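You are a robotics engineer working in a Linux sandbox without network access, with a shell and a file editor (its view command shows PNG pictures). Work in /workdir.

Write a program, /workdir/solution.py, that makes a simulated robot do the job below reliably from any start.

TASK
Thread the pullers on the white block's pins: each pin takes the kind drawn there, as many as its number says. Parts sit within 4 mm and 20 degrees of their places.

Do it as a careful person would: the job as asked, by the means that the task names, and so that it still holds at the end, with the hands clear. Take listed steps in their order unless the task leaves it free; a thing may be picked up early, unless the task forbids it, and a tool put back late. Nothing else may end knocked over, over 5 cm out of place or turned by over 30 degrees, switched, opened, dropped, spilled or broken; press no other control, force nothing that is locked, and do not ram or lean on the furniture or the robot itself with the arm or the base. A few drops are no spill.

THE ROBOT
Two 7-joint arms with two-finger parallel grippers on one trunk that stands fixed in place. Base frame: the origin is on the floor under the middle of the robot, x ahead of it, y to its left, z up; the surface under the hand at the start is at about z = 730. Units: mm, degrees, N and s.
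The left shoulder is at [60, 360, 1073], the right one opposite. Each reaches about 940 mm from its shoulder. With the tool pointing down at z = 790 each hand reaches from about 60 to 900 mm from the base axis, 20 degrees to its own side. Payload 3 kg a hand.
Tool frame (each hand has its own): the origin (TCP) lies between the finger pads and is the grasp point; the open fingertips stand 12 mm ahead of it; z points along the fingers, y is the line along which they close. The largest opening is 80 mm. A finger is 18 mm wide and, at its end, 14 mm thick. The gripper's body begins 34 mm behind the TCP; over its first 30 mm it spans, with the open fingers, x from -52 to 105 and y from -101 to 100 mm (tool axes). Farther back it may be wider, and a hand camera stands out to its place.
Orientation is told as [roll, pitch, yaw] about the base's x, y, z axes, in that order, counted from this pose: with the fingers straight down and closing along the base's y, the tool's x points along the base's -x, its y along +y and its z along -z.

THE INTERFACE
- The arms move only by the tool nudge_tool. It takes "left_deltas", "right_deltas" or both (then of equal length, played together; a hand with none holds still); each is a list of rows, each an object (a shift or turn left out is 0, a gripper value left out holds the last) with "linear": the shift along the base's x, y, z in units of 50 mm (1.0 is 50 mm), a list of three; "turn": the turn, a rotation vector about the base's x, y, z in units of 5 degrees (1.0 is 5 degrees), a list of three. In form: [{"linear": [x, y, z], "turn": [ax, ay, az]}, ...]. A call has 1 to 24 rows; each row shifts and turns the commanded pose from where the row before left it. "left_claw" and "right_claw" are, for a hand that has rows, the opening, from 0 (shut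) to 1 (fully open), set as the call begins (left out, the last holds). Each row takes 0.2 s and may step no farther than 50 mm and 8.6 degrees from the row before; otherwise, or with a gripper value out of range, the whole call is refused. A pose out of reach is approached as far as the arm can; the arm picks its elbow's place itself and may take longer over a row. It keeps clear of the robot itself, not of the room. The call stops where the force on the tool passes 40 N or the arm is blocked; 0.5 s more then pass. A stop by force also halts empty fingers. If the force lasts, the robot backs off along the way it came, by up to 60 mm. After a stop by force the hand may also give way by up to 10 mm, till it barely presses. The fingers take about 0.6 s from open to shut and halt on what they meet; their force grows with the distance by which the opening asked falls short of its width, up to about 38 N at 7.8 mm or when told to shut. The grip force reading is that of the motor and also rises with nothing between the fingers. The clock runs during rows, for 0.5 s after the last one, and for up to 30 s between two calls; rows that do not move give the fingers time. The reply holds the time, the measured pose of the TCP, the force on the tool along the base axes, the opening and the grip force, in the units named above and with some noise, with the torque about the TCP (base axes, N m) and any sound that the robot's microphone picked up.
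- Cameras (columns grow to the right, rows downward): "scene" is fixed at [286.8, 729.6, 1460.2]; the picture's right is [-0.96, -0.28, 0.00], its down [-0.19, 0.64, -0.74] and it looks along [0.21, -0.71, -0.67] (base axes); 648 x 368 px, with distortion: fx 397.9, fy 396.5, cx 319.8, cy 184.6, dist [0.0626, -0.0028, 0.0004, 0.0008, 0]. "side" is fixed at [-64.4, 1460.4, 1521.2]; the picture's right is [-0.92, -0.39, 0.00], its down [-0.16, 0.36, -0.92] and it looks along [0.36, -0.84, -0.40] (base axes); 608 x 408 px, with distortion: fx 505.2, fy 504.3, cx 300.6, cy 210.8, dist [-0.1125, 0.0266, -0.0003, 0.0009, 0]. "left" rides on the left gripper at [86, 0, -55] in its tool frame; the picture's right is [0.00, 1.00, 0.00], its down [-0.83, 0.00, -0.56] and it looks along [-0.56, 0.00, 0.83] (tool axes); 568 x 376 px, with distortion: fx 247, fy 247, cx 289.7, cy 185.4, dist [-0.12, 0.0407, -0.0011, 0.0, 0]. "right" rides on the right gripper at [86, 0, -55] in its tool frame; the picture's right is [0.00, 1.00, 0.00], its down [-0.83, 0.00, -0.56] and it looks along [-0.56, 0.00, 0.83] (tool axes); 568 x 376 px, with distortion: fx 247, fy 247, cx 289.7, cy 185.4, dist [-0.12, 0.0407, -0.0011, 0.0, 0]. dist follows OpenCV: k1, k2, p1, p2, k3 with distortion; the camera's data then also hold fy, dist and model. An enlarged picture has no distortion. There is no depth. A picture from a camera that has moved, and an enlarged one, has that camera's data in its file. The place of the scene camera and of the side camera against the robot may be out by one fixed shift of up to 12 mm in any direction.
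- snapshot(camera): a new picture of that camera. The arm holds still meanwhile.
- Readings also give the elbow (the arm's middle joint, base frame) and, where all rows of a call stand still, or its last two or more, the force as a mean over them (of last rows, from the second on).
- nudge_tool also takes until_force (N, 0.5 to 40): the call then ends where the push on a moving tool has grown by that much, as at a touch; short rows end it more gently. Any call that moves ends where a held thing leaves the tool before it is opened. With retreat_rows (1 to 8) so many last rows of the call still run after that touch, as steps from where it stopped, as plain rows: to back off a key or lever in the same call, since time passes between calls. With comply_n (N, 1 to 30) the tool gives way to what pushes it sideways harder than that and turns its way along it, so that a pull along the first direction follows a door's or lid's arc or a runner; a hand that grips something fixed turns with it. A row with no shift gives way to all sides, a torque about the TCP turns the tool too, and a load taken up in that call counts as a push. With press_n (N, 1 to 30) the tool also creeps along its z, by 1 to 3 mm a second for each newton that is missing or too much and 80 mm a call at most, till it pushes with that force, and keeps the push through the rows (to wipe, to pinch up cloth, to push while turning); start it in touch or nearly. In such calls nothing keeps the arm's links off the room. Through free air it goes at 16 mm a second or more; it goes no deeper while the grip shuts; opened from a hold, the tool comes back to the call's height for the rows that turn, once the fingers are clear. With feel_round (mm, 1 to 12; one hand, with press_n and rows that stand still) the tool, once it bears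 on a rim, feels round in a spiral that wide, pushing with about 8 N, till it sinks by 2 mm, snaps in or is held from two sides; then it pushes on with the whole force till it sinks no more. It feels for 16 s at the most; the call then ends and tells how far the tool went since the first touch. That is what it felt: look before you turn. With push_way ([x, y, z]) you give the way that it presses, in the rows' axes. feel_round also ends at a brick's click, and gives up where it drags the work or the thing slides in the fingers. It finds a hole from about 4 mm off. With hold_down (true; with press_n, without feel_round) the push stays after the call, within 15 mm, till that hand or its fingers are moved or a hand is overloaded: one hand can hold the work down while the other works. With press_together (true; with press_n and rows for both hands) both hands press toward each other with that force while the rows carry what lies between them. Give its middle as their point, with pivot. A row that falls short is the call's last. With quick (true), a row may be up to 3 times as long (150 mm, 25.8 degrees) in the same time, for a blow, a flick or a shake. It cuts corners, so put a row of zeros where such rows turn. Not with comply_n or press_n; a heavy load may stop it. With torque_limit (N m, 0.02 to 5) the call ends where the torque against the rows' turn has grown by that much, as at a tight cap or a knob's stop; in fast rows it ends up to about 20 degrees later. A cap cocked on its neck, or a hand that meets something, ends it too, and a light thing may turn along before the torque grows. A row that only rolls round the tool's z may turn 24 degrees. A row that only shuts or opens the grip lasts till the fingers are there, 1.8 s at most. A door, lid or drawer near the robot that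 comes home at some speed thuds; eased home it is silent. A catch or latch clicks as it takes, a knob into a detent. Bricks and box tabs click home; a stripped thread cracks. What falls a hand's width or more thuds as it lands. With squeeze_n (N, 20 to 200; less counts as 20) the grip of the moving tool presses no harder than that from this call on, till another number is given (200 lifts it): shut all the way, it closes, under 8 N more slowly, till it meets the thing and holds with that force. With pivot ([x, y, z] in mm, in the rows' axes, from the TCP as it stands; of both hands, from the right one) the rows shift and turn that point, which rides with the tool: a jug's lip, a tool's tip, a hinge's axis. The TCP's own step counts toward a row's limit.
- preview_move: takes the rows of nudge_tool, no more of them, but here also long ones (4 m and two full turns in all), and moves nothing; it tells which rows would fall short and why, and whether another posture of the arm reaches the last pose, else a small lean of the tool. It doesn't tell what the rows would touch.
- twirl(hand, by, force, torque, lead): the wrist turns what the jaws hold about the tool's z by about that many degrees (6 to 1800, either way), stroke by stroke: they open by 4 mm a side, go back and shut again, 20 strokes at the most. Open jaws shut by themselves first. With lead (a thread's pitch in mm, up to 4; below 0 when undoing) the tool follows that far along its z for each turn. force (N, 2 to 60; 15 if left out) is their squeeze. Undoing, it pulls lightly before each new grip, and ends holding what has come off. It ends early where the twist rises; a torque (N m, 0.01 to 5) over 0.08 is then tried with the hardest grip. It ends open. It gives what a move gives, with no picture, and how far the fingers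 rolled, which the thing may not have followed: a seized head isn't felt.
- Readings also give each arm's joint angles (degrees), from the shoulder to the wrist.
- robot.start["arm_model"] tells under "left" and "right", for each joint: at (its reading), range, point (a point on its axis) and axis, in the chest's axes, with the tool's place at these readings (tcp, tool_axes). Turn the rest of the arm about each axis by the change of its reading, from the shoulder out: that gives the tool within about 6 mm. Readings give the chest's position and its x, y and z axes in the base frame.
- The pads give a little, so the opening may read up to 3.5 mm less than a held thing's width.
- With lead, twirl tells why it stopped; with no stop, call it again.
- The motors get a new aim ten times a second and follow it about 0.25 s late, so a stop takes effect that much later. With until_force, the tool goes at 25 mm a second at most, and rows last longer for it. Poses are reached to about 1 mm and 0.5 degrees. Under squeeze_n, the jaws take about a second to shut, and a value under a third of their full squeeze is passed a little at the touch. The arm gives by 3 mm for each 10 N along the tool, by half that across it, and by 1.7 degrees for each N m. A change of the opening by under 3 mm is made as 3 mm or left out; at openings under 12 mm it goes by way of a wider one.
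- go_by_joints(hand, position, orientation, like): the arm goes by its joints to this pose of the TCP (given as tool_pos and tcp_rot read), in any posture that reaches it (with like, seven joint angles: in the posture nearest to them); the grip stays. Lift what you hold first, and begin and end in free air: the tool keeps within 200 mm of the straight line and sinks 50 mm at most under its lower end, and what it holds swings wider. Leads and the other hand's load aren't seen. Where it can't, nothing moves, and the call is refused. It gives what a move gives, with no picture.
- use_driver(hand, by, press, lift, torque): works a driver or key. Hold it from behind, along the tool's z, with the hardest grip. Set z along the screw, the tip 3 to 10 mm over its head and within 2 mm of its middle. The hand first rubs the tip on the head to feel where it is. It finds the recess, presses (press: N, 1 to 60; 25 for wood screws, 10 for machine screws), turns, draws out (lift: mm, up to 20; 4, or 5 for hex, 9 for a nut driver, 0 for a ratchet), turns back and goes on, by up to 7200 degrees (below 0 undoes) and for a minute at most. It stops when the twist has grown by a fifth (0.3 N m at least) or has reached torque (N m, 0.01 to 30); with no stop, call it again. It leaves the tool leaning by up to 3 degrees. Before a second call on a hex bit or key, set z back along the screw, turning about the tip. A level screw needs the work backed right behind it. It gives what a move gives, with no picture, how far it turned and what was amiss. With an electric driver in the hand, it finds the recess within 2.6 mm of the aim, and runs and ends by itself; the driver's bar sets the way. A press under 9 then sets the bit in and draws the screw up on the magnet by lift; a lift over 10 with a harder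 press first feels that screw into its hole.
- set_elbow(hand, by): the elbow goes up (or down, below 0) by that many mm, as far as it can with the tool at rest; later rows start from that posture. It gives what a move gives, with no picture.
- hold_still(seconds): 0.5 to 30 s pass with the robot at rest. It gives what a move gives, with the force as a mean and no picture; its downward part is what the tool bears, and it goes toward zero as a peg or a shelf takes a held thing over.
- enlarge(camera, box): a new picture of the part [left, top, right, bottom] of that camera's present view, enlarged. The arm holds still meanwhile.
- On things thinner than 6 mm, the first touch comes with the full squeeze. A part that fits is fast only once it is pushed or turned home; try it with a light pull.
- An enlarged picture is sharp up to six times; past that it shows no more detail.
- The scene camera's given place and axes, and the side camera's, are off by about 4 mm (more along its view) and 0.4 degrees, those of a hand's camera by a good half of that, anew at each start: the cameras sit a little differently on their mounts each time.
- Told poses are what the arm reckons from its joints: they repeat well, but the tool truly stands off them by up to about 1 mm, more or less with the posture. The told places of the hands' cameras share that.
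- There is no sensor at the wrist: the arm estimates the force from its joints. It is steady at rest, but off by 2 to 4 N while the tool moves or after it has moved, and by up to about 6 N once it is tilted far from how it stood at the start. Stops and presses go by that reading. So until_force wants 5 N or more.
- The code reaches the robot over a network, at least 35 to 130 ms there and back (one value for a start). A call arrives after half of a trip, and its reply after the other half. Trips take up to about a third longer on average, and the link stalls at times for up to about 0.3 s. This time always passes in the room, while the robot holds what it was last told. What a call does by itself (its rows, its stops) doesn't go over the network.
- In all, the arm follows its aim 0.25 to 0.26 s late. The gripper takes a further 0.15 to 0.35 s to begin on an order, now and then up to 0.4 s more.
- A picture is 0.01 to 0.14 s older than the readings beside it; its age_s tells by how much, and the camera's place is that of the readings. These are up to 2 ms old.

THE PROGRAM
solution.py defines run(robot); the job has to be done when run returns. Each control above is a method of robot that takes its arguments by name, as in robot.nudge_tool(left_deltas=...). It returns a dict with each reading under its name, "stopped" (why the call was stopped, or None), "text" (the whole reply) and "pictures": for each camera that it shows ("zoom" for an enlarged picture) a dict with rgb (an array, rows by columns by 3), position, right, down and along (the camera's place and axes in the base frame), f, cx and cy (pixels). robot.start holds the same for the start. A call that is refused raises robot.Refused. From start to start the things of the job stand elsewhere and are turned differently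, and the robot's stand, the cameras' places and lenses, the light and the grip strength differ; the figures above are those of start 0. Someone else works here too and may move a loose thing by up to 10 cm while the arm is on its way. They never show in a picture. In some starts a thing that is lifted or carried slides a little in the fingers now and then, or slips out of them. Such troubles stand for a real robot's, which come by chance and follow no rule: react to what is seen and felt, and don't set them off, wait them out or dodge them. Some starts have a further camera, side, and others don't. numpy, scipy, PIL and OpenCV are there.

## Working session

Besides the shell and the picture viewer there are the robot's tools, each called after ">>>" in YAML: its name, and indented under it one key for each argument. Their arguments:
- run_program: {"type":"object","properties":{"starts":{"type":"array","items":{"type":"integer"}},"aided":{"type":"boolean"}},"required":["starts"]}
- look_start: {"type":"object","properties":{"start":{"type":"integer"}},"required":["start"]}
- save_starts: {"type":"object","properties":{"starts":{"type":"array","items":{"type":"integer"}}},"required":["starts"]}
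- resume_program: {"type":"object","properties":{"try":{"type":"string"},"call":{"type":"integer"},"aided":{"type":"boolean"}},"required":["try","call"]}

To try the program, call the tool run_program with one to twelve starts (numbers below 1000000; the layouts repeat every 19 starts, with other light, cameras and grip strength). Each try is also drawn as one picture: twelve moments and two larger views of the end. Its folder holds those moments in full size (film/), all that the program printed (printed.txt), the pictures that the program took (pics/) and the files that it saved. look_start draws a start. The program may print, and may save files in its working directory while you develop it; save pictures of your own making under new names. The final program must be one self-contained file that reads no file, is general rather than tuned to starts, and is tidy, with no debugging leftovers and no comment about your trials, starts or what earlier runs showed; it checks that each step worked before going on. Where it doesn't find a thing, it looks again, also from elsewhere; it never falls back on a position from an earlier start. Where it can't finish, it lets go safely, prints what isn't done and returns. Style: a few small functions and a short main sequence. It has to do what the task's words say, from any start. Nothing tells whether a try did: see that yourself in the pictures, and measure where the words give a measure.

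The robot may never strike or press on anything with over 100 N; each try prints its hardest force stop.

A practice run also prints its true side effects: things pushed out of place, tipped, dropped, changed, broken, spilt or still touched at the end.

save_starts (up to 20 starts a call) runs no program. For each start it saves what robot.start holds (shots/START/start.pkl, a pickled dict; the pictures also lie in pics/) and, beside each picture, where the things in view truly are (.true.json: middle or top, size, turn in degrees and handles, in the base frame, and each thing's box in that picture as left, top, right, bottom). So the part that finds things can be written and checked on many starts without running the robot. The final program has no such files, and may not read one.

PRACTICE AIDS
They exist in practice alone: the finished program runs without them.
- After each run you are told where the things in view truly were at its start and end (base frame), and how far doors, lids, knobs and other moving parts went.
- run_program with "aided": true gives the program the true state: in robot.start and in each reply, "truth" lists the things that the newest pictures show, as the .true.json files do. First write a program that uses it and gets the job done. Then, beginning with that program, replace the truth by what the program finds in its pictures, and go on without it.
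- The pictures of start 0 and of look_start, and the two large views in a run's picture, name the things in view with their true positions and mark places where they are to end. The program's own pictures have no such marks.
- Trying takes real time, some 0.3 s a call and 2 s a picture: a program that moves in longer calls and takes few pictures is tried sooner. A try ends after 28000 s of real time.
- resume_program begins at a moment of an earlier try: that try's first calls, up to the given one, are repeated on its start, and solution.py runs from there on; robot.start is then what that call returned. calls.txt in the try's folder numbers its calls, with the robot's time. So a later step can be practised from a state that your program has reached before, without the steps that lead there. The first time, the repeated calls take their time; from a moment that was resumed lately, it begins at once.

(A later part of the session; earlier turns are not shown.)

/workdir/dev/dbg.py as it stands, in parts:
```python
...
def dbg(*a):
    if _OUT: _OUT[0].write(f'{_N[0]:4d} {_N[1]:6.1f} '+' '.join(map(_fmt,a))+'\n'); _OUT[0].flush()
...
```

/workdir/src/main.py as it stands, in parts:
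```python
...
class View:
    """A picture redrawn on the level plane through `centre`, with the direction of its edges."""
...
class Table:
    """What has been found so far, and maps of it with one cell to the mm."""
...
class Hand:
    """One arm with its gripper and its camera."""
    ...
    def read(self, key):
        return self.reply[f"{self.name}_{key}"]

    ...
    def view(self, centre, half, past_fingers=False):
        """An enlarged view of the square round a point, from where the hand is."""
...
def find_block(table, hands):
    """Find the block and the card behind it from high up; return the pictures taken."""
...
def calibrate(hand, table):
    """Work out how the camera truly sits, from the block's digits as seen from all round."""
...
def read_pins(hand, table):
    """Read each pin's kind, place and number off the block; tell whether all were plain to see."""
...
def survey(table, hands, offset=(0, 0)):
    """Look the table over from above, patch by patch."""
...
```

```bash
cd /workdir && sed -n 420,779p src/main.py
```

```text
    def open_pins(self, kind):
        return [pin for pin in self.pins if pin.kind == kind and pin.count < pin.wanted]

    def note_pullers(self, view):
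        """Enter the loose pullers that a view shows, and return them."""
        seen = []
        for cell in eye_cells(view):
            heights = [z for z in (BLOCK_TOP, TRAY_FLOOR, BOARD_TOP, TABLE_TOP)
                       if z <= self.lookup(self.heights, view.world(cell, z + THICKNESS)) <= BLOCK_TOP + 3 * THICKNESS]
            on_pin = any(np.linalg.norm((view.world(cell, pin.seat(n)[2]) - pin.pose[:3])[:2]) < 5
                         for pin in self.pins for n in range(pin.count + 1))
            if heights and not on_pin:
                seen.append(identify(view, view.world(cell, heights[0] + THICKNESS) - (0, 0, THICKNESS)))
        noted = []
        for new in sorted(seen, key=lambda puller: -puller.quality):
            near = [old for old in self.pullers if np.linalg.norm((old.middle() - new.middle())[:2]) < 11]
            if new.quality < 0.33 or any(old in noted for old in near):
                continue
            if not near:
                self.pullers.append(new)
            elif new.quality > near[0].quality - 0.2:
                near[0].kind, near[0].pose, near[0].quality = new.kind, new.pose, new.quality
            noted.append((near or [new])[0])
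        return noted

    def note_clutter(self, view):
        """Map whatever else lies about: patches of sharp edges that no known thing explains."""
        known = np.zeros(view.valid.shape, np.uint8)
        solids = [np.r_[puller.outline(0), puller.outline()] for puller in self.pullers]
        solids.append(placed(np.r_[level(rectangle(BLOCK_HALF), BOARD_TOP), level(rectangle(BLOCK_HALF), PIN_TOP)], self.block))
        for y in TRAY_PLACES:
            rims = [level(rectangle(TRAY_HALF, y, inset), z) for inset in (0, TRAY_WALL) for z in (BOARD_TOP, TRAY_RIM)]
            solids += [placed(np.concatenate([rim[i:i + 2] for rim in rims]), self.board) for i in range(4)]
        for solid in solids:
            cv2.fillConvexPoly(known, cv2.convexHull(np.rint(view.cells(solid)).astype(np.int32)), 1)
        known = cv2.dilate(known, disc(3 * view.scale))
        sharp = np.uint8(view.strength > max(0.1 / view.scale, 4 * view.grain)) & ~known
        mask = np.uint8(ndimage.binary_fill_holes(cv2.morphologyEx(sharp, cv2.MORPH_CLOSE, disc(1.5 * view.scale)))) & ~known
        mask = cv2.dilate(cv2.erode(mask, disc(4.5 * view.scale)), disc(3.5 * view.scale))
        cells = np.argwhere(ndimage.binary_erosion(view.valid, iterations=int(12 * view.scale)))
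        x, y = np.rint(view.world(cells[:, ::-1])[:, :2] - self.CORNER).astype(int).T
        self.clutter[y.clip(0, self.SHAPE[0] - 1), x.clip(0, self.SHAPE[1] - 1)] = mask[tuple(cells.T)]


# The arms

class Hand:
    """One arm with its gripper and its camera."""

    def __init__(self, robot, name, table):
        self.robot, self.name, self.table, self.reply = robot, name, table, robot.start
        self.side = 1 if name == "left" else -1
        model = robot.start["arm_model"][name]
        self.shoulder = robot.start["chest position"] + np.dot(model["point"][0], robot.start["chest axes"])
        self.posture = list(self.read("joint angles"))
        self.lens = robot.start["pictures"][name]
        self.error = np.zeros(6)
        place, axes = camera_frame(self.lens, self.error)
        self.camera, self.camera_axes = placed(place, inverse(self.pose)), axes @ turns(self.pose)
        self.other, self.parked = None, False

    def read(self, key):
        return self.reply[f"{self.name}_{key}"]

    @property
    def pose(self):
        return self.unwound(np.r_[self.read("tool_pos"), self.read("tcp_rot")[::-1]])

    def twist(self, poses):
        """The last joint's angle from the middle of its range."""
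        way = poses[..., :2] - self.shoulder[:2]
        return wrapped(self.side * (poses[..., 3] - np.degrees(np.arctan2(way[..., 1], way[..., 0]))) + 45)

    def unwound(self, pose):
        way = pose[:2] - self.shoulder[:2]
        yaw = np.degrees(np.arctan2(way[1], way[0])) + self.side * (self.twist(pose) - 45)
        return np.r_[pose[:3], yaw, pose[4:]]

    def reaches(self, poses):
        up = turns(poses)[..., 2]
        wrist = poses[..., :3] + 207 * up - self.shoulder
        along = (wrist * up).sum(-1)
        stretch = np.hypot(along, np.linalg.norm(wrist - along[..., None] * up, axis=-1) - 88)
        return (stretch > 255) & (stretch < 702) & (abs(self.twist(poses)) < 150)

    def nudge(self, rows, opening=None, **options):
        """Play rows; tell whether they all ran."""
        if opening is not None:
            options[f"{self.name}_claw"] = min(1.0, float(opening) / 80)
        for first in range(0, len(rows), 24):
            self.reply = self.robot.nudge_tool(**{f"{self.name}_deltas": rows[first:first + 24]}, **options)
            if self.reply["stopped"]:
                return False
        return True

    def move(self, *goals, step=45, **options):
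        """Go straight from goal to goal; tell whether nothing stopped the hand."""
        rows, here = [], self.pose
        for goal in map(self.unwound, goals):
            count = int(max(np.linalg.norm((goal - here)[:3]) / step, np.linalg.norm((goal - here)[3:]) / 7.5)) + 1
            path = Rotation.from_matrix(turns(np.linspace(here, goal, count + 1)))
            rows += [{"linear": ((goal - here)[:3] / count / 50).tolist(), "turn": (turn / 5).tolist()}
                     for turn in (path[1:] * path[:-1].inv()).as_rotvec(degrees=True)] + [{}]
            here = goal
        return self.nudge(rows[:-1], **options)

    def settle(self, goal):
        for _ in range(3):
            if np.linalg.norm((self.pose - goal)[:2]) < 0.5 and abs(wrapped(self.pose - goal)[2:]).max() < 1.5:
                break
            self.move(goal)

    def touch(self, z):
        """Go down gently to height z; tell whether something was met before."""
        goal = at_height(self.pose, z)
        if self.pose[2] > z + 14 and not self.move(shifted(goal, z=10), step=5, until_force=8):
            return True
        return not self.move(goal, step=1.5, until_force=6)

    def grip(self, opening):
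        self.nudge([{}] * 6, opening)

    def travel(self, goal, opening=None):
        """Go to a pose over the top of everything on the way."""
        if not self.other.parked and not self.parked and goal is not None and False:  #D
            pass  #D
        start, goal = self.pose, self.unwound(goal)
        way = np.linspace(start, goal, 40)
        chart = cv2.dilate(self.table.heights, np.ones((41, 41)))
        clear = self.table.lowest(chart, way, np.full(len(way), self.read("finger_gap"))).max()
        clear = max(clear, self.table.lowest(chart, way, np.full(len(way), opening or 0)).max()) + 15
        self.parked = False
        if start[2] < clear - 1 and not self.move(at_height(start, clear)):
            raise Blocked(self.reply["stopped"])
        if not self.move(*[at_height(goal, clear)] * int(goal[2] < clear - 1), goal, opening=opening):
            raise Blocked(self.reply["stopped"])

    def park(self):
        """Go to rest at the robot's side, and untwist the upper arm there."""
        if not self.parked:
            rest = np.r_[self.shoulder + (400, 170 * self.side, -20), 0, 0, 0]
            self.travel(rest)
            if abs(self.read("joint angles")[2]) > 30:
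                self.reply = self.robot.go_by_joints(hand=self.name, position=rest[:3].tolist(),
                                                     orientation=[0, 0, 0], like=self.posture)
            self.parked = True

    def take_over(self):
        self.other.park()
        if abs(self.read("joint angles")[2]) > 50:
            self.park()

    def snapshot(self):
        return self.robot.snapshot(camera=self.name)["pictures"][self.name]

    def view(self, centre, half, past_fingers=False):
        """An enlarged view of the square round a point, from where the hand is."""
        pose = self.pose
        right, down, along = self.camera_axes @ turns(pose).T
        lens = dict(self.lens, position=placed(self.camera, pose), right=right, down=down, along=along)
        frame = np.array(lens["rgb"].shape[1::-1], float)
        limit = frame if past_fingers else frame * (1, 0.66)
        corners = pixels(lens, self.error, centre + level(arc(1) * half, 0)).clip(0, limit)
        size = frame * np.clip((np.ptp(corners, axis=0) / frame).max(), 1 / 6, limit[1] / frame[1])
        corner = np.clip((corners.min(0) + corners.max(0) - size) / 2, 0, limit - size)
        box = np.r_[corner, corner + size].round().astype(int).tolist()
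        return View(self.robot.enlarge(camera=self.name, box=box)["pictures"]["zoom"], self.error, centre, half)

    def aim(self, target, half, distance, yaws=range(0, 360, 20), least_slant=0.0):
        """Bring the camera as nearly over a point as the arm allows; tell whether it could."""
        slants = np.r_[[(0, 0)], np.concatenate([arc(slant)[:-1:2] for slant in (0.2, 0.4, 0.7, 1.1)])]
        options = grid(range(len(slants)), yaws, (-10, 0, 10, 20, 30))
        ways = level(slants[options[:, 0].astype(int)], 1)
        cameras = target + distance * ways / np.linalg.norm(ways, axis=1, keepdims=True)
        poses = np.c_[cameras, options[:, 1:], np.zeros(len(options))]
        turn = turns(poses)
        poses[:, :3] -= turn @ self.camera
        ahead, aside, up = np.einsum("nij,ni->jn", turn, target - cameras)
        angle, slant = np.degrees(np.arctan2(ahead, -up)), np.hypot(*ways[:, :2].T)
        cut_off = np.maximum(0, abs(angle - 23) + np.degrees(np.arctan(half / distance)) - 26)
        cost = (100 * slant + 3 * cut_off + 30 * abs(aside) / distance
                + 0.1 * abs(self.twist(poses) - self.twist(self.pose)))
        usable = np.flatnonzero(self.reaches(poses) & (slant >= least_slant) & (abs(angle - 23) < 22))
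        usable = usable[np.argsort(cost[usable])[:200]]
        if len(usable):
            chart = cv2.dilate(self.table.heights, np.ones((21, 21)))
            usable = usable[self.table.lowest(chart, poses[usable], np.full(len(usable), 80)) + 15 < poses[usable, 2]]
        if not len(usable):
            return False
        self.travel(poses[usable[np.argmin(cost[usable] + 100 * ~self.table.in_sight(cameras[usable], target))]])
        return True


# Finding the job

def nearer(hands, point):
    return min(hands, key=lambda hand: np.linalg.norm(hand.shoulder - point))


def find_block(table, hands):
    """Find the block and the card behind it from high up; return the pictures taken."""
    taken = []
    for x, y in ((520, 130), (520, -130), (620, 250), (620, -250), (440, 60), (440, -60)):
        hand = nearer(hands, (x, y, TABLE_TOP))
        hand.take_over()
        hand.travel(np.array([x, y, 1080, 0, 8, 0.0]), 80)
        taken.append((hand.snapshot(), hand))
        views = [View(picture, by.error, np.array([650, 0, BLOCK_TOP]), (400, 560), 0.9) for picture, by in taken]
        marks = [mark.mean(0) for view in views for mark in blue_marks(view)]
        if len(taken) % 2 == 0 and len(marks) > 5:
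            table.block, score = search(views, BLOCK, (*np.median(marks, 0)[:2], 0, 0, 0, 0), (100, 130, 45), (5, 5, 2.5))
            table.card, card_score = search(views, CARD, compose(table.block, np.array([220, 0, 0, 0, 0, 0])),
                                            (100, 250, 24), (5, 12, 2))
            keep("block", views, None, table.block, score=score, card=table.card, card_score=card_score)  #D
            if score > 0.3:
                table.redraw()
                return True
    return False


def calibrate(hand, table):
    """Work out how the camera truly sits, from the block's digits as seen from all round."""
    hand.take_over()
    centre, sightings, digits = placed((0, 0, BLOCK_TOP), table.block), [], []
    target = centre + (-20, 50 * hand.side, 0)
    for yaw, distance, slant in ((70, 170, 0.3), (0, 300, 0), (-60, 170, 0.3), (-110, 280, 0), (-170, 170, 0.3)):
        if not hand.aim(target, 40, distance, hand.side * yaw + span(20, 10), slant):
            continue
        view = View(hand.snapshot(), hand.error, centre, 190, 2)
        for mark in blue_marks(view):
            spot = mark.mean(0)
            if all(np.linalg.norm(spot - digit) > 20 for digit in digits):
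                digits.append(spot)
            index = np.linalg.norm(spot - digits, axis=1).argmin()
            sightings.append((view.picture, index, pixels(view.picture, hand.error, spot[None])[0]))

    def misfit(guess):
        spots = level(guess[6:].reshape(-1, 2), BLOCK_TOP)
        gaps = [(pixels(picture, guess[:6], spots[[i]])[0] - seen) * np.linalg.norm(spots[i] - picture["position"])
                / picture["f"] for picture, i, seen in sightings]
        return np.r_[np.ravel(gaps), guess[:6] / (12, 12, 12, 1.2, 1.2, 1.2)]

    guess = np.r_[hand.error, [value for digit in digits for value in digit[:2]]]
    for loss in ("soft_l1", "cauchy"):
        guess = least_squares(misfit, guess, loss=loss, f_scale=0.4).x
    hand.error = guess[:6]
    dbg("calibrated", hand.name, len(sightings), len(digits), guess[:3], guess[3:6] * 10, np.median(abs(misfit(guess))), guess[6:].reshape(-1, 2).mean(0))  #D


def read_pins(hand, table):
    """Read each pin's kind, place and number off the block; tell whether all were plain to see."""
    centre = placed((0, 0, BLOCK_TOP), table.block)
    hand.take_over()
    for distance, yaws in ((300, (0, 180)), (340, range(0, 360, 20)), (260, range(0, 360, 20))):
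        if not hand.aim(centre, 110, distance, yaws):
            continue
        view = hand.view(centre, np.array([125, 185]))
        table.block = refine([view], BLOCK, table.block, (3, 3, 0, 1, 0, 0))[0]
        pins = []
        for ink in blue_marks(view):
            digit = ink.mean(0)
            poses = np.array([compose(np.r_[digit, yaw, 0, 0], np.array([away, 0, 0, 0, 0, 0]))
                              for yaw in range(0, 360, 5) for away in range(17, 27, 2)])
            fits = [(kind, *refine([view], edges, poses[view.match(edges, poses, 1).argmax()], (1.5, 1.5, 0, 3, 0, 0)))
                    for kind, edges in DRAWINGS.items()]
            kind, pose, score = max(fits, key=lambda fit: fit[2])
            if score > 0.3:
                pins.append(Pin(kind, read_digit(ink, pose), pose, digit, len(ink) / view.scale ** 2))
                dbg("pin", kind, pins[-1].wanted, pose[:4], pose[:2] - table.block[:2], *[fit[2] for fit in fits])  #D
        keep("pins", [view], None, table.block)  #D
        table.pins = max(table.pins, pins, key=len)
        places = np.array([placed(pin.pose[:3], inverse(table.block))[:2] for pin in table.pins]).reshape(-1, 2)
        lines = [1 + (np.diff(np.sort(values)) > 20).sum() for values in places.T]
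        if len(places) > 4 and len(places) == np.prod(lines) and abs(places.mean(0)).max() < 25:
            table.redraw()
            return True
    return False


def survey(table, hands, offset=(0, 0)):
    """Look the table over from above, patch by patch."""
    views = []
    rows = np.arange(table.block[0] - 170 + offset[0], 940, 170)
    for column, y in enumerate(table.block[1] + offset[1] + np.array([-400, -135, 135, 400])):
        hand = nearer(hands, (0, y - table.block[1] - offset[1], 0))
        hand.take_over()
        for x in rows[::1 - 2 * (column % 2)]:
            target = np.array([x, y, TRAY_FLOOR + 2])
            if table.lookup(table.heights, target - (70, 0, 0)) < PIN_TOP + 1 and hand.aim(target, 120, 365, (0, 180)):
                views.append(hand.view(target, np.array([130, 195])))
    if table.board is None:
        coarse = [View(*view.args[:4], 0.7) for view in views]
        table.board, score = search(coarse, BOARD, table.block, (60, 60, 3), (4, 4, 1))
        table.board = refine(views, BOARD, table.board, (1, 1, 0, 0.1, 0, 0))[0]
        table.edge, edge_score = search(coarse, TABLE_EDGE, shifted(table.board, -BOARD_HALF[0] - 90), (78, 0, 3), (3, 1, 0.5))
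        dbg("board", table.board - table.block, score, "edge", table.edge - table.block, edge_score)  #D
        table.redraw()
    for view in views:
        table.note_pullers(view)
    for view in views:
        table.note_clutter(view)
    keep("survey", views, found=len(table.pullers))  #D
    for puller in table.pullers:  #D
        dbg("   found", puller.kind, puller.middle(), puller.pose[3:], puller.quality)  #D


# Planning

@dataclass
class Grasp:
    pose: np.ndarray
    width: float
    opening: float
    pin: Pin
    cost: float


def pin_for(hand, kind, yaw_in_hand):
    """The open pin farthest on this hand's side that it reaches with a puller so turned in it."""
    pins = sorted(hand.table.open_pins(kind), key=lambda pin: -hand.side * pin.pose[1])
    for pin in pins:
        pose = compose(pin.pose, np.array([22, 0, FINGERTIP, -yaw_in_hand, 0, 0]))
        if hand.reaches(np.array([pose, shifted(pose, z=60)])).all():
            return pin
    return None


def plan_grasp(hand, puller, chart):
    """The best way for a hand to take a puller; one with a pin holds it so that it can be threaded."""
    table, ways = hand.table, PINCHES[puller.kind]
    pins = [pin_for(hand, puller.kind, yaw) for yaw in (0, 180)]
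    way, flip, pitch, tight = grid(range(len(ways)), (0, 1), span(24, 8), (0, 1)).astype(int).T
    x, y, heading, width, offset = ways[way].T
    across = np.c_[-np.sin(np.radians(heading)), np.cos(np.radians(heading)), 0 * x] @ turns(puller.pose).T
    middle = placed(level(np.c_[x, y], THICKNESS / 2), puller.pose)
    yaw = np.degrees(np.arctan2(-across[:, 0], across[:, 1])) + 180 * flip
    poses = np.c_[middle, yaw, pitch, 0 * x]
    corner = np.sign(pitch) * np.maximum(0, abs(pitch) - 8) * 0.35
    poses[:, :3] -= np.einsum("nij,nj->ni", turns(poses), np.c_[corner, 0 * x, 0 * x + THICKNESS / 2 - FINGERTIP])
    poses[:, 2] -= abs(across[:, 2]) * width / 2
    direct = ((heading == 0) & (x > 11) & (pitch == 0) & (lean(puller.pose) == 0)
              & np.array([pin is not None for pin in pins])[flip])
    cost = (30 * ~direct + 6 * tight + 0.4 * abs(pitch) + abs(offset) * (1 + abs(pitch) / 8) + 4 * (heading % 90 > 0)
            + 0.2 * np.linalg.norm(middle - puller.middle(), axis=1) + 30 * abs(across[:, 2]) + 2 * flip * direct
            + 0.01 * abs(hand.twist(poses) - hand.twist(hand.pose)))
    usable = np.flatnonzero(hand.reaches(poses) & (abs(across[:, 2]) < 0.4) & (abs(offset) < 5.5 - abs(pitch) / 8))
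    usable = usable[np.argsort(cost[usable])]
    charts = [cv2.dilate(chart, disc(margin)) for margin in (4, 2)]
    openings = width + np.where(tight, 5, 8)
    for part in np.array_split(usable, len(usable) // 150 + 1):
        floor = np.zeros(len(part))
        for index, wide in enumerate(charts):
            those = part[tight[part] == index]
            if len(those):
                floor[tight[part] == index] = table.lowest(wide, poses[those], openings[those])
        for i, z in zip(part, floor):
            if z < poses[i, 2] + 2 + 9 * abs(np.sin(np.radians(pitch[i]))) - abs(corner[i]) * abs(np.sin(np.radians(pitch[i]))):
                return Grasp(at_height(poses[i], max(z, poses[i, 2] - 2 * (lean(puller.pose) > 0))), width[i], openings[i],
                             pins[flip[i]] if direct[i] else None, cost[i])
    return None
```

```bash
cd /workdir && cat dev/dbg.py dev/build.py dev/data.py dev/sheet.py dev/head2.py && cat solution.py | tail -60 && sed -n '/def draw/,$p' dev/core.py | head -40
```

```text
import pickle as _pickle, traceback as _tb
_LOG=[]; _OUT=[]; _N=[0,0.]
def _fmt(a):
    if isinstance(a,np.ndarray): return '['+' '.join(f'{x:.1f}' for x in a.ravel())+']'
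    if isinstance(a,(float,np.floating)): return f'{a:.2f}'
    return str(a)
def dbg(*a):
    if _OUT: _OUT[0].write(f'{_N[0]:4d} {_N[1]:6.1f} '+' '.join(map(_fmt,a))+'\n'); _OUT[0].flush()
def keep(tag,views,kind=None,pose=None,**more):
    if not _OUT: return
    dbg(f'  #{len(_LOG)} {tag}',kind,pose,*[x for k,v in more.items() for x in (k,v)])
    _LOG.append(dict(tag=tag,kind=kind,pose=None if pose is None else np.array(pose),call=_N[0],views=[v.args for v in views],**more))
class _Spy:
    def __init__(s,robot): s._r=robot; s.start=robot.start; s.Refused=robot.Refused
    def __getattr__(s,name):
        def call(**kw):
            _N[0]+=1
            r=getattr(s._r,name)(**kw); _N[1]=r.get('time_s',_N[1])
            odd=[l for l in r['text'].split('\n') if any(w in l for w in('reach','sound','hear','thud','left the','leaves','blocked','limit')) and 'every row' not in l]
            if odd: dbg('    !',name,' | '.join(odd)[:230])
            return r
        return call
_run=run
def run(robot):
    _OUT.append(open('out.txt','w'))
    try: _run(_Spy(robot))
    except Exception:
        dbg(_tb.format_exc()); raise
    finally: _pickle.dump(_LOG,open('log.pkl','wb'))
import sys,re
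s=open('/workdir/src/main.py').read()
if sys.argv[1]=='final':
    s=''.join(l for l in s.splitlines(True) if not l.rstrip().endswith('#D'))
else:
    s=s+'\n\n'+open('/workdir/dev/dbg.py').read()
open(sys.argv[2] if len(sys.argv)>2 else '/workdir/solution.py','w').write(s)
compile(s,'solution.py','exec')
print(len(s.splitlines()),'lines')
import pickle,glob,numpy as np
def load(s):
    f=sorted(glob.glob(f'/workdir/runs/00[56]_start{s}/log.pkl'))[0]
    L=pickle.load(open(f,'rb'))
    th={}
    for e in L:
        for t in e.get('truth') or []: th[tuple(t['centre'])]=t
    return L,list(th.values())
import cv2,numpy as np,pickle,sys
def sheet(ims,out,cols=2,labels=None,size=(568,377)):
    cs=[]
    for i,im in enumerate(ims):
        c=np.zeros((size[1],size[0],3),np.uint8)
        if im.ndim==2: im=np.dstack([im]*3)
        s=min(size[0]/im.shape[1],size[1]/im.shape[0])
        if abs(s-1)>0.01: im=cv2.resize(im,None,fx=s,fy=s,interpolation=cv2.INTER_AREA if s<1 else cv2.INTER_CUBIC)
        im=im[:size[1],:size[0]]
        c[:im.shape[0],:im.shape[1]]=im[...,::-1]
        cv2.putText(c,str(labels[i] if labels else i),(4,16),0,0.55,(0,255,255),1)
        cs.append(c)
    while len(cs)%cols: cs.append(cs[0]*0)
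    cv2.imwrite(out,np.vstack([np.hstack(cs[i:i+cols]) for i in range(0,len(cs),cols)]))
if __name__=='__main__':
    L=pickle.load(open(sys.argv[1]+'/log.pkl','rb'))
    idx=eval(sys.argv[2]) if len(sys.argv)>2 else range(len(L))
    idx=[i for i in idx if i<len(L)]
    sheet([L[i]['pic']['rgb'] for i in idx],'/workdir/v/a.png',int(sys.argv[3]) if len(sys.argv)>3 else 3,[f"{i} {L[i]['tag']}" for i in idx])
    print(len(L))
import numpy as np, pickle, json, time, cv2
from scipy.spatial.transform import Rotation as Rot
LOG=[]
_f=open('out.txt','w')
def print(*a):
    _f.write(' '.join(map(str,a))+'\n'); _f.flush()
DOWN=np.diag([-1.,1,-1])
SH={'left':np.array([60,360,1073.]),'right':np.array([60,-360,1073.])}
SG={'left':1,'right':-1}
CAM=np.array([86,0,-55.]); CAX=np.array([[0,1,0],[-.827,0,-.562],[-.562,0,.827]])
def ori(yaw,tilt=(0,0)):
    return (Rot.from_rotvec([tilt[0],tilt[1],0],degrees=True)*Rot.from_euler('z',yaw,degrees=True))
def lean(yaw,pitch,roll=0):
    a=np.radians(yaw); return pitch*np.array([-np.sin(a),np.cos(a)])+roll*np.array([np.cos(a),np.sin(a)])
def reach(h,p,yaw,tilt):
    z=ori(yaw,tilt).apply([0,0,-1]); F=np.array(p)-207*z-SH[h]
    al=F@z; rad=np.linalg.norm(F-al*z)
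    az=np.degrees(np.arctan2(F[1],F[0]))
    return np.hypot(al,rad-88), SG[h]*(yaw-az)
class B:
    def __init__(s,robot):
        s.robot=robot; s.r=robot.start; s.yaw={'left':0.,'right':0.}
    def pose(s,h):
        R=Rot.from_euler('xyz',s.r[h+'_tcp_rot'],degrees=True)
        z=R.apply([0,0,1]); ax=np.cross([0,0,1],z); n=np.linalg.norm(ax)
        tilt=(ax/max(n,1e-9)*np.degrees(np.arctan2(n,z[2])))[:2]
        y=(ori(0,tilt).inv()*R).as_rotvec(degrees=True)[2]
        s.yaw[h]+=(y-s.yaw[h]+180)%360-180
        return np.array(s.r[h+'_tool_pos']),s.yaw[h],tilt
    def rows(s,a,b,mm=45,deg=8):
        n=int(max(1,np.ceil(np.linalg.norm(b[0]-a[0])/mm),np.ceil(np.hypot(b[1]-a[1],np.linalg.norm(b[2]-a[2]))/deg)))
        R=[ori(a[1]+(b[1]-a[1])*k/n,a[2]+(b[2]-a[2])*k/n) for k in range(n+1)]
        return [{'linear':((b[0]-a[0])/n/50).tolist(),'turn':((R[k+1]*R[k].inv()).as_rotvec(degrees=True)/5).tolist()} for k in range(n)]
    def go(s,h,p,yaw,tilt=(0,0),mm=45,still=0,quiet=False,**kw):
        rows=s.rows(s.pose(h),(np.array(p,float),yaw,np.array(tilt,float)),mm)+[{}]*still
        for i in range(0,len(rows),20):
            s.r=r=s.robot.nudge_tool(**{h+'_deltas':rows[i:i+20]},**kw); s.pose(h)
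        if not quiet: print(h,np.round(p,1),round(yaw,1),np.round(tilt,1),np.round(reach(h,p,yaw,tilt)),'->',r[h+'_tool_pos'],round(s.yaw[h],1),r[h+'_force'],r[h+'_finger_gap'],r[h+'_finger_force'],r[h+'_joint angles'],r['stopped'],[l for l in r['text'].split('\n') if 'reach' in l or 'sound' in l or 'hear' in l])
        return r
    def log(s,a,cam,key,tag):
        p=a['pictures'][key]
        LOG.append(dict(tag=tag,cam=cam,pic=p,r={k:v for k,v in s.r.items() if k not in('pictures','truth')},truth=a.get('truth')))
        return p
    def snap(s,cam,tag=''): return s.log(s.robot.snapshot(camera=cam),cam,cam,tag)
    def zoom(s,cam,box,tag=''): return s.log(s.robot.enlarge(camera=cam,box=[int(x) for x in box]),cam,'zoom',tag)
    def zoom_at(s,h,P,half_mm,tag=''):
        p,yaw,tilt=s.pose(h); M=ori(yaw,tilt).as_matrix()@DOWN
        q=CAX@M.T@(np.array(P)-p-M@CAM); x=q[:2]/q[2]; r2=x@x; x=x*(1-.12*r2+.04*r2*r2)
        u=x*247+[289.7,185.4]; w=half_mm/q[2]*247
        return s.zoom(h,[max(0,u[0]-w),max(0,u[1]-w*.66),min(568,u[0]+w),min(376,u[1]+w*.66)],tag)
    def over(s,h,C,pitch=15,yaws=(-180,-90,0,90,180)):
        best=None
        for yaw in yaws:
            t=lean(yaw,pitch); p=np.array(C)-ori(yaw,t).as_matrix()@DOWN@CAM
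            d,q7=reach(h,p,yaw,t)
            c=abs(yaw-s.yaw[h])+20*(max(0,d-690)+max(0,280-d))+20*(max(0,q7-105)+max(0,-195-q7))
            if best is None or c<best[0]: best=(c,p,yaw,t)
        return s.go(h,*best[1:])
    def save(s): pickle.dump(LOG,open('log.pkl','wb'))
    def rows(s,a,b,mm=45,deg=8):
        n=int(max(1,np.ceil(np.linalg.norm(b[0]-a[0])/mm),np.ceil(np.hypot(b[1]-a[1],np.linalg.norm(b[2]-a[2]))/deg)))
        R=[ori(a[1]+(b[1]-a[1])*k/n,a[2]+(b[2]-a[2])*k/n) for k in range(n+1)]
        return [{'linear':((b[0]-a[0])/n/50).tolist(),'turn':((R[k+1]*R[k].inv()).as_rotvec(degrees=True)/5).tolist()} for k in range(n)]
    def go(s,h,p,yaw,tilt=(0,0),mm=45,still=0,quiet=False,**kw):
        rows=s.rows(s.pose(h),(np.array(p,float),yaw,np.array(tilt,float)),mm)+[{}]*still
        for i in range(0,len(rows),20):
            s.r=r=s.robot.nudge_tool(**{h+'_deltas':rows[i:i+20]},**kw); s.pose(h)
        if not quiet: print(h,np.round(p,1),round(yaw,1),np.round(tilt,1),np.round(reach(h,p,yaw,tilt)),'->',r[h+'_tool_pos'],round(s.yaw[h],1),r[h+'_force'],r[h+'_finger_gap'],r[h+'_finger_force'],r[h+'_joint angles'],r['stopped'],[l for l in r['text'].split('\n') if 'reach' in l or 'sound' in l or 'hear' in l])
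        return r
    def log(s,a,cam,key,tag):
        p=a['pictures'][key]
        LOG.append(dict(tag=tag,cam=cam,pic=p,r={k:v for k,v in s.r.items() if k not in('pictures','truth')},truth=a.get('truth')))
        return p
    def snap(s,cam,tag=''): return s.log(s.robot.snapshot(camera=cam),cam,cam,tag)
    def zoom(s,cam,box,tag=''): return s.log(s.robot.enlarge(camera=cam,box=[int(x) for x in box]),cam,'zoom',tag)
    def zoom_at(s,h,P,half_mm,tag=''):
        p,yaw,tilt=s.pose(h); M=ori(yaw,tilt).as_matrix()@DOWN
        q=CAX@M.T@(np.array(P)-p-M@CAM); x=q[:2]/q[2]; r2=x@x; x=x*(1-.12*r2+.04*r2*r2)
        u=x*247+[289.7,185.4]; w=half_mm/q[2]*247
        return s.zoom(h,[max(0,u[0]-w),max(0,u[1]-w*.66),min(568,u[0]+w),min(376,u[1]+w*.66)],tag)
    def over(s,h,C,pitch=15,yaws=(-180,-90,0,90,180)):
        best=None
        for yaw in yaws:
            t=lean(yaw,pitch); p=np.array(C)-ori(yaw,t).as_matrix()@DOWN@CAM
            d,q7=reach(h,p,yaw,t)
            c=abs(yaw-s.yaw[h])+20*(max(0,d-690)+max(0,280-d))+20*(max(0,q7-105)+max(0,-195-q7))
            if best is None or c<best[0]: best=(c,p,yaw,t)
        return s.go(h,*best[1:])
    def save(s): pickle.dump(LOG,open('log.pkl','wb'))
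def run(robot):
    b=B(robot); h='left'
    for t in robot.start['truth']: print(t)
    def drag(P,yaw,d,name,n=8):
        P=np.array(P,float)
        b.go(h,[P[0],P[1],830],yaw,left_claw=0)
        b.go(h,[P[0],P[1],800],yaw)
        b.zoom_at(h,P,60,name+' before')
        b.go(h,[P[0],P[1],P[2]+25],yaw)
        b.go(h,[P[0],P[1],P[2]],yaw,mm=1.5,until_force=6)
        p,_,_=b.pose(h)
        k=int(np.hypot(*d)/4)
        b.r=r=robot.nudge_tool(left_deltas=[{}]*3+[{'linear':[d[0]/k/50,d[1]/k/50,0]}]*k,press_n=n)
        print('DRAG',r['text'])
        b.zoom_at(h,P+[d[0],d[1],0],60,name+' end')
        p,_,_=b.pose(h)
        b.go(h,[p[0],p[1],810],yaw)
        b.zoom_at(h,P+[d[0],d[1],0],70,name+' after')
        b.go(h,[p[0],p[1],840],yaw)
    b.go(h,[600,300,900],0)
    drag([629,303,745],-90,[-50,0],'wheel')
    drag([715,365,738],-90,[0,45],'tilted')
    drag([473,362,732],-90,[0,45],'board')
    drag([745,153,745],-90,[-30,40],'corner')
    print(b.r['text'])
    b.go(h,[600,300,900],0)
    b.r=robot.set_elbow(hand=h,by=100); print(b.r['text'])
    b.r=robot.set_elbow(hand=h,by=-100); print(b.r['text'])
    b.r=robot.go_by_joints(hand=h,position=[600,300,900],orientation=[0,0,0],like=[6.6, 7.3, 4.7, 112.7, -0.7, 60.0, 11.6]); print(b.r['text'])
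    b.save()
def draw(v,wire,pose,im=None,col=(255,0,0),k=1):
    if im is None: im=cv2.resize(v.rgb,None,fx=k,fy=k,interpolation=cv2.INTER_CUBIC)
    r,w=v.match(wire,pose,0,True)
    for (x,y),ww in zip((v.project(placed(wire[:,:3],pose))+.5)*k-.5,w[0]):
        if ww and abs(x)<1e4 and abs(y)<1e4: cv2.circle(im,(int(x*16),int(y*16)),14,col,-1,cv2.LINE_AA,4)
    return im
def blueness(view):
    im=np.log(cv2.GaussianBlur(view.rgb,(0,0),.6).astype(np.float32)+10)
    b=im[...,2]-im[...,:2].mean(2)
    return b*view.valid
def digit_marks(view):
    im=cv2.GaussianBlur(view.rgb,(0,0),.5).astype(np.float32)+5
    k=int(16*view.res)|1
    paper=cv2.morphologyEx(im,cv2.MORPH_CLOSE,np.ones((k,k)))
    rel=im/paper
    ink=(rel[...,0]<.6)
    blue=np.log(rel[...,2]/rel[...,:2].mean(2))
    labels,n=ndimage.label(ink&(blue>.05))
    marks=[]
    for i,box in enumerate(ndimage.find_objects(labels),1):
        m=labels[box]==i
        area=m.sum()/view.res**2; size=max(m.shape)/view.res
        whole=view.valid[max(box[0].start-2,0):box[0].stop+2,max(box[1].start-2,0):box[1].stop+2]
        if 60<area<400 and 18<size<33 and blue[box][m].mean()>.16 and whole.all() and whole.shape==(m.shape[0]+4,m.shape[1]+4):
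            px=np.argwhere(m)[:,::-1]+[box[1].start,box[0].start]
            marks.append((view.world(px),area,blue[box][m].mean()))
    return marks
def rectangle(hx,hy): return np.array([(hx,hy),(hx,-hy),(-hx,-hy),(-hx,hy),(hx,hy)],float)
BLOCK=sampled(rectangle(94.5,145.5),784,8)
TRAY=np.concatenate([sampled(rectangle(162.5,117.5),761,20),sampled(rectangle(158.5,113.5),761,20),sampled(rectangle(158.5,113.5)[::-1],743,20,1)])
BOARD=sampled(rectangle(167.2,424.5),739,16)
def card(w=215,lean=30):
    t=150*np.tan(np.radians(lean))
    return sampled([(t,w,880),(0,w,730),(0,-w,730),(t,-w,880)],0,8)
CARD=card()
EDGE=sampled([(0,450),(0,-450)],730,15)
for w in (BLOCK,TRAY,BOARD,CARD,EDGE): pass
def grid(*axes):
    return np.stack(np.meshgrid(*axes,indexing='ij'),-1).reshape(-1,len(axes)).astype(float)
def span(half,step): return np.arange(-(half//step),half//step+1)*step
```

View /workdir/start0/pics/000_scene.png

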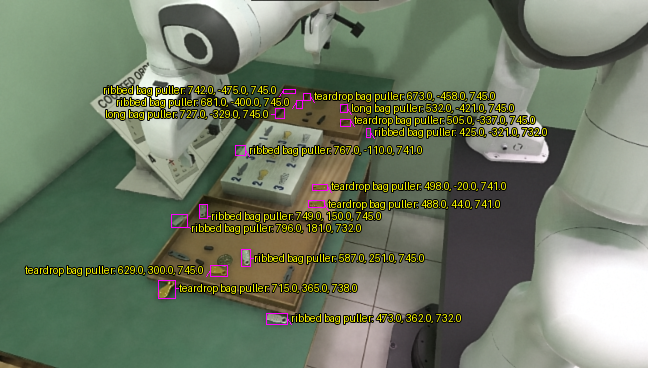

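```bash
cd /workdir && python3 - <<'E'
s=open('src/main.py').read()
s=s.replace('''        if not self.other.parked and not self.parked and goal is not None and False:  #D
            pass  #D
''','')
s=s.replace('''                views.append(hand.view(target, np.array([130, 195])))
    if table.board is None:
        coarse = [View(*view.args[:4], 0.7) for view in views]
''','''                views.append(hand.view(target, half))
                coarse.append(View(views[-1].picture, hand.error, target, half, 0.7))
    if table.board is None:
''')
s=s.replace('''    views = []
    rows = np.arange''','''    views, coarse, half = [], [], np.array([130, 195])
    rows = np.arange''')
s=s.replace('''"""Find the block and the card behind it from high up; return the pictures taken."""''','''"""Find the block and the card behind it from high up; tell whether they were seen."""''')
open('src/main.py','w').write(s)
open('/tmp/tail.py','w').write('''

def run(robot):
    import pickle, time
    table = Table()
    hands = [Hand(robot, name, table) for name in ("left", "right")]
    hands[0].other, hands[1].other = hands[1], hands[0]
    t=time.process_time()
    dbg(find_block(table, hands))
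    for hand in hands[::-1]:
        calibrate(hand, table)
    dbg(read_pins(hands[0], table))
    survey(table, hands)
    dbg('cpu',time.process_time()-t)
    pickle.dump(dict(block=table.block,board=table.board,card=table.card,edge=table.edge,clutter=np.packbits(table.clutter),pins=[vars(p) for p in table.pins],pullers=[vars(p) for p in table.pullers],errors=[h.error for h in hands],start={k:v for k,v in robot.start.items()}),open('table.pkl','wb'))
''')
E
(cat src/main.py /tmp/tail.py; echo; echo; cat dev/dbg.py) > solution.py; python3 -c "import solution"
```

```text
(no output)
```

>>> run_program:
  starts: [0]

```text
start 0: the program ran to its end; ended at 103 s after 63 calls; force stops 0; side effects: none; picture: runs/009_start0/film.png
truly, at the start (base frame, mm): ribbed bag puller middle [796.0, 181.0, 732.0], turned 72.0 degrees; ribbed bag puller middle [587.0, 251.0, 745.0], turned -58.0 degrees; ribbed bag puller middle [742.0, -475.0, 745.0], turned -176.0 degrees; ribbed bag puller middle [473.0, 362.0, 732.0], turned 2.0 degrees; ribbed bag puller middle [425.0, -321.0, 732.0], turned -80.0 degrees; ribbed bag puller middle [767.0, -110.0, 741.0], turned 85.0 degrees; ribbed bag puller middle [749.0, 150.0, 745.0], turned -66.0 degrees; ribbed bag puller middle [681.0, -400.0, 745.0], turned -88.0 degrees; teardrop bag puller middle [498.0, -20.0, 741.0], turned -149.0 degrees; teardrop bag puller middle [505.0, -337.0, 745.0], turned -125.0 degrees; teardrop bag puller middle [673.0, -458.0, 745.0], turned -77.0 degrees; teardrop bag puller middle [715.0, 365.0, 738.0], turned 73.0 degrees; teardrop bag puller middle [488.0, 44.0, 741.0], turned -161.0 degrees; teardrop bag puller middle [629.0, 300.0, 745.0], turned -6.0 degrees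; long bag puller middle [727.0, -329.0, 745.0], turned 82.0 degrees; long bag puller middle [532.0, -421.0, 745.0], turned 84.0 degrees
truly, at the end (base frame, mm): ribbed bag puller middle [796.0, 181.0, 732.0], turned 72.0 degrees; ribbed bag puller middle [587.0, 251.0, 745.0], turned -58.0 degrees; ribbed bag puller middle [742.0, -475.0, 745.0], turned -176.0 degrees; ribbed bag puller middle [473.0, 362.0, 732.0], turned 2.0 degrees; ribbed bag puller middle [425.0, -321.0, 732.0], turned -80.0 degrees; ribbed bag puller middle [767.0, -110.0, 741.0], turned 85.0 degrees; ribbed bag puller middle [749.0, 150.0, 745.0], turned -66.0 degrees; ribbed bag puller middle [681.0, -400.0, 745.0], turned -88.0 degrees; teardrop bag puller middle [498.0, -20.0, 741.0], turned -149.0 degrees; teardrop bag puller middle [505.0, -337.0, 745.0], turned -125.0 degrees; teardrop bag puller middle [673.0, -458.0, 745.0], turned -77.0 degrees; teardrop bag puller middle [715.0, 365.0, 738.0], turned 73.0 degrees; teardrop bag puller middle [488.0, 44.0, 741.0], turned -161.0 degrees; teardrop bag puller middle [629.0, 300.0, 745.0], turned -6.0 degrees; long bag puller middle [727.0, -329.0, 745.0], turned 82.0 degrees; long bag puller middle [532.0, -421.0, 745.0], turned 84.0 degrees
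```

```bash
cd /workdir && cat runs/009_start0/out.txt; cat runs/009_start0/printed.txt; head -30 runs/009_start0/calls.txt | cut -c1-200
```

```text
   6    8.7   #0 block None [641.2 -76.6 0.0 -0.0 0.0 0.0] score 0.59 card [840.9 -93.5 0.0 1.9 0.0 0.0] card_score 0.43
   6    8.7 True
  16   22.8 calibrated right 33 9 [-0.4 -0.4 -1.0] [0.9 -4.8 4.8] 0.10 [640.9 -36.6]
  28   44.0 calibrated left 34 10 [0.5 -1.5 3.1] [-1.8 1.8 -8.2] 0.14 [626.4 -50.8]
  33   58.6 pin teardrop 3 [639.5 -150.2 784.0 -91.3] [-0.8 -77.7] 0.28 0.51 0.21
  33   58.6 pin ribbed 3 [581.6 -149.2 784.0 -89.8] [-58.7 -76.7] 0.56 0.31 0.33
  33   58.6 pin long 1 [697.5 -151.1 784.0 -91.1] [57.2 -78.6] 0.32 0.22 0.45
  33   58.6 pin long 3 [698.4 -59.4 784.0 -90.6] [58.1 13.1] 0.31 0.24 0.46
  33   58.6 pin ribbed 2 [582.4 -57.5 784.0 -90.4] [-57.8 15.1] 0.57 0.32 0.31
  33   58.6 pin teardrop 1 [640.6 -58.7 784.0 -90.9] [0.3 13.8] 0.28 0.53 0.27
  33   58.6 pin long 2 [699.8 32.9 784.0 -90.9] [59.5 105.4] 0.30 0.20 0.43
  33   58.6 pin teardrop 2 [641.5 33.2 784.0 -90.0] [1.2 105.7] 0.24 0.45 0.19
  33   58.6 pin ribbed 3 [583.6 34.4 784.0 -90.0] [-56.7 106.9] 0.55 0.27 0.31
  33   58.6   #1 pins None [640.3 -72.5 0.0 -0.7 0.0 0.0]
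  33   58.6 True
  63  103.0 board [-36.8 -4.3 0.0 -0.1 0.0 0.0] 0.07 edge [-203.9 -0.6 0.0 0.0 0.0 0.0] 0.07
  63  103.0   #2 survey None None found 19
  63  103.0    found teardrop [503.9 -336.7 745.6] [234.5 -0.6 -4.5] 0.68
  63  103.0    found long [579.2 -329.0 745.1] [260.8 1.0 -5.3] 0.66
  63  103.0    found long [533.0 -419.8 746.2] [84.1 -2.0 -7.8] 0.76
  63  103.0    found long [728.4 -329.1 745.1] [81.7 1.1 5.7] 0.61
  63  103.0    found teardrop [674.2 -455.7 745.4] [283.4 0.5 3.7] 0.67
  63  103.0    found ribbed [742.1 -475.4 746.7] [184.7 -5.0 4.2] 0.50
  63  103.0    found ribbed [682.0 -397.4 743.9] [273.8 6.4 8.8] 0.64
  63  103.0    found ribbed [765.4 -107.4 741.7] [84.7 -0.8 1.6] 0.65
  63  103.0    found long [496.6 -221.0 738.6] [162.1 8.1 1.6] 0.59
  63  103.0    found teardrop [497.0 -20.0 741.2] [210.7 1.1 -8.5] 0.69
  63  103.0    found teardrop [488.9 43.1 740.4] [197.5 4.7 3.4] 0.56
  63  103.0    found ribbed [745.8 152.1 742.7] [293.9 11.3 1.9] 0.55
  63  103.0    found ribbed [794.3 184.6 732.7] [72.0 -1.0 -2.3] 0.69
  63  103.0    found teardrop [717.0 366.5 729.7] [72.2 12.1 -5.4] 0.69
  63  103.0    found long [729.6 289.3 746.3] [172.4 -2.5 -16.1] 0.60
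  63  103.0    found teardrop [628.4 301.7 744.0] [352.2 6.5 -3.9] 0.67
  63  103.0    found ribbed [585.8 253.8 744.3] [299.9 4.7 -12.3] 0.60
  63  103.0    found ribbed [472.3 362.9 731.6] [1.6 3.5 3.9] 0.75
  63  103.0    found long [481.0 270.3 739.2] [89.2 17.4 -0.3] 0.58
  63  103.0 cpu 10.83
1 2.0 s nudge_tool
2 3.4 s nudge_tool
3 3.4 s snapshot
4 6.1 s nudge_tool
5 8.7 s nudge_tool
6 8.7 s snapshot
7 12.4 s nudge_tool
8 12.5 s snapshot
9 14.9 s nudge_tool
10 15.0 s snapshot
11 17.7 s nudge_tool
12 17.8 s snapshot
13 20.1 s nudge_tool
14 20.2 s snapshot
15 22.8 s nudge_tool
16 22.9 s snapshot
17 28.3 s nudge_tool
18 30.8 s go_by_joints
19 34.1 s nudge_tool
20 34.2 s snapshot
21 36.5 s nudge_tool
22 36.6 s snapshot
23 39.1 s nudge_tool
24 39.1 s snapshot
25 41.5 s nudge_tool
26 41.5 s snapshot
27 44.0 s nudge_tool
28 44.1 s snapshot
29 49.7 s nudge_tool
30 52.5 s go_by_joints
```

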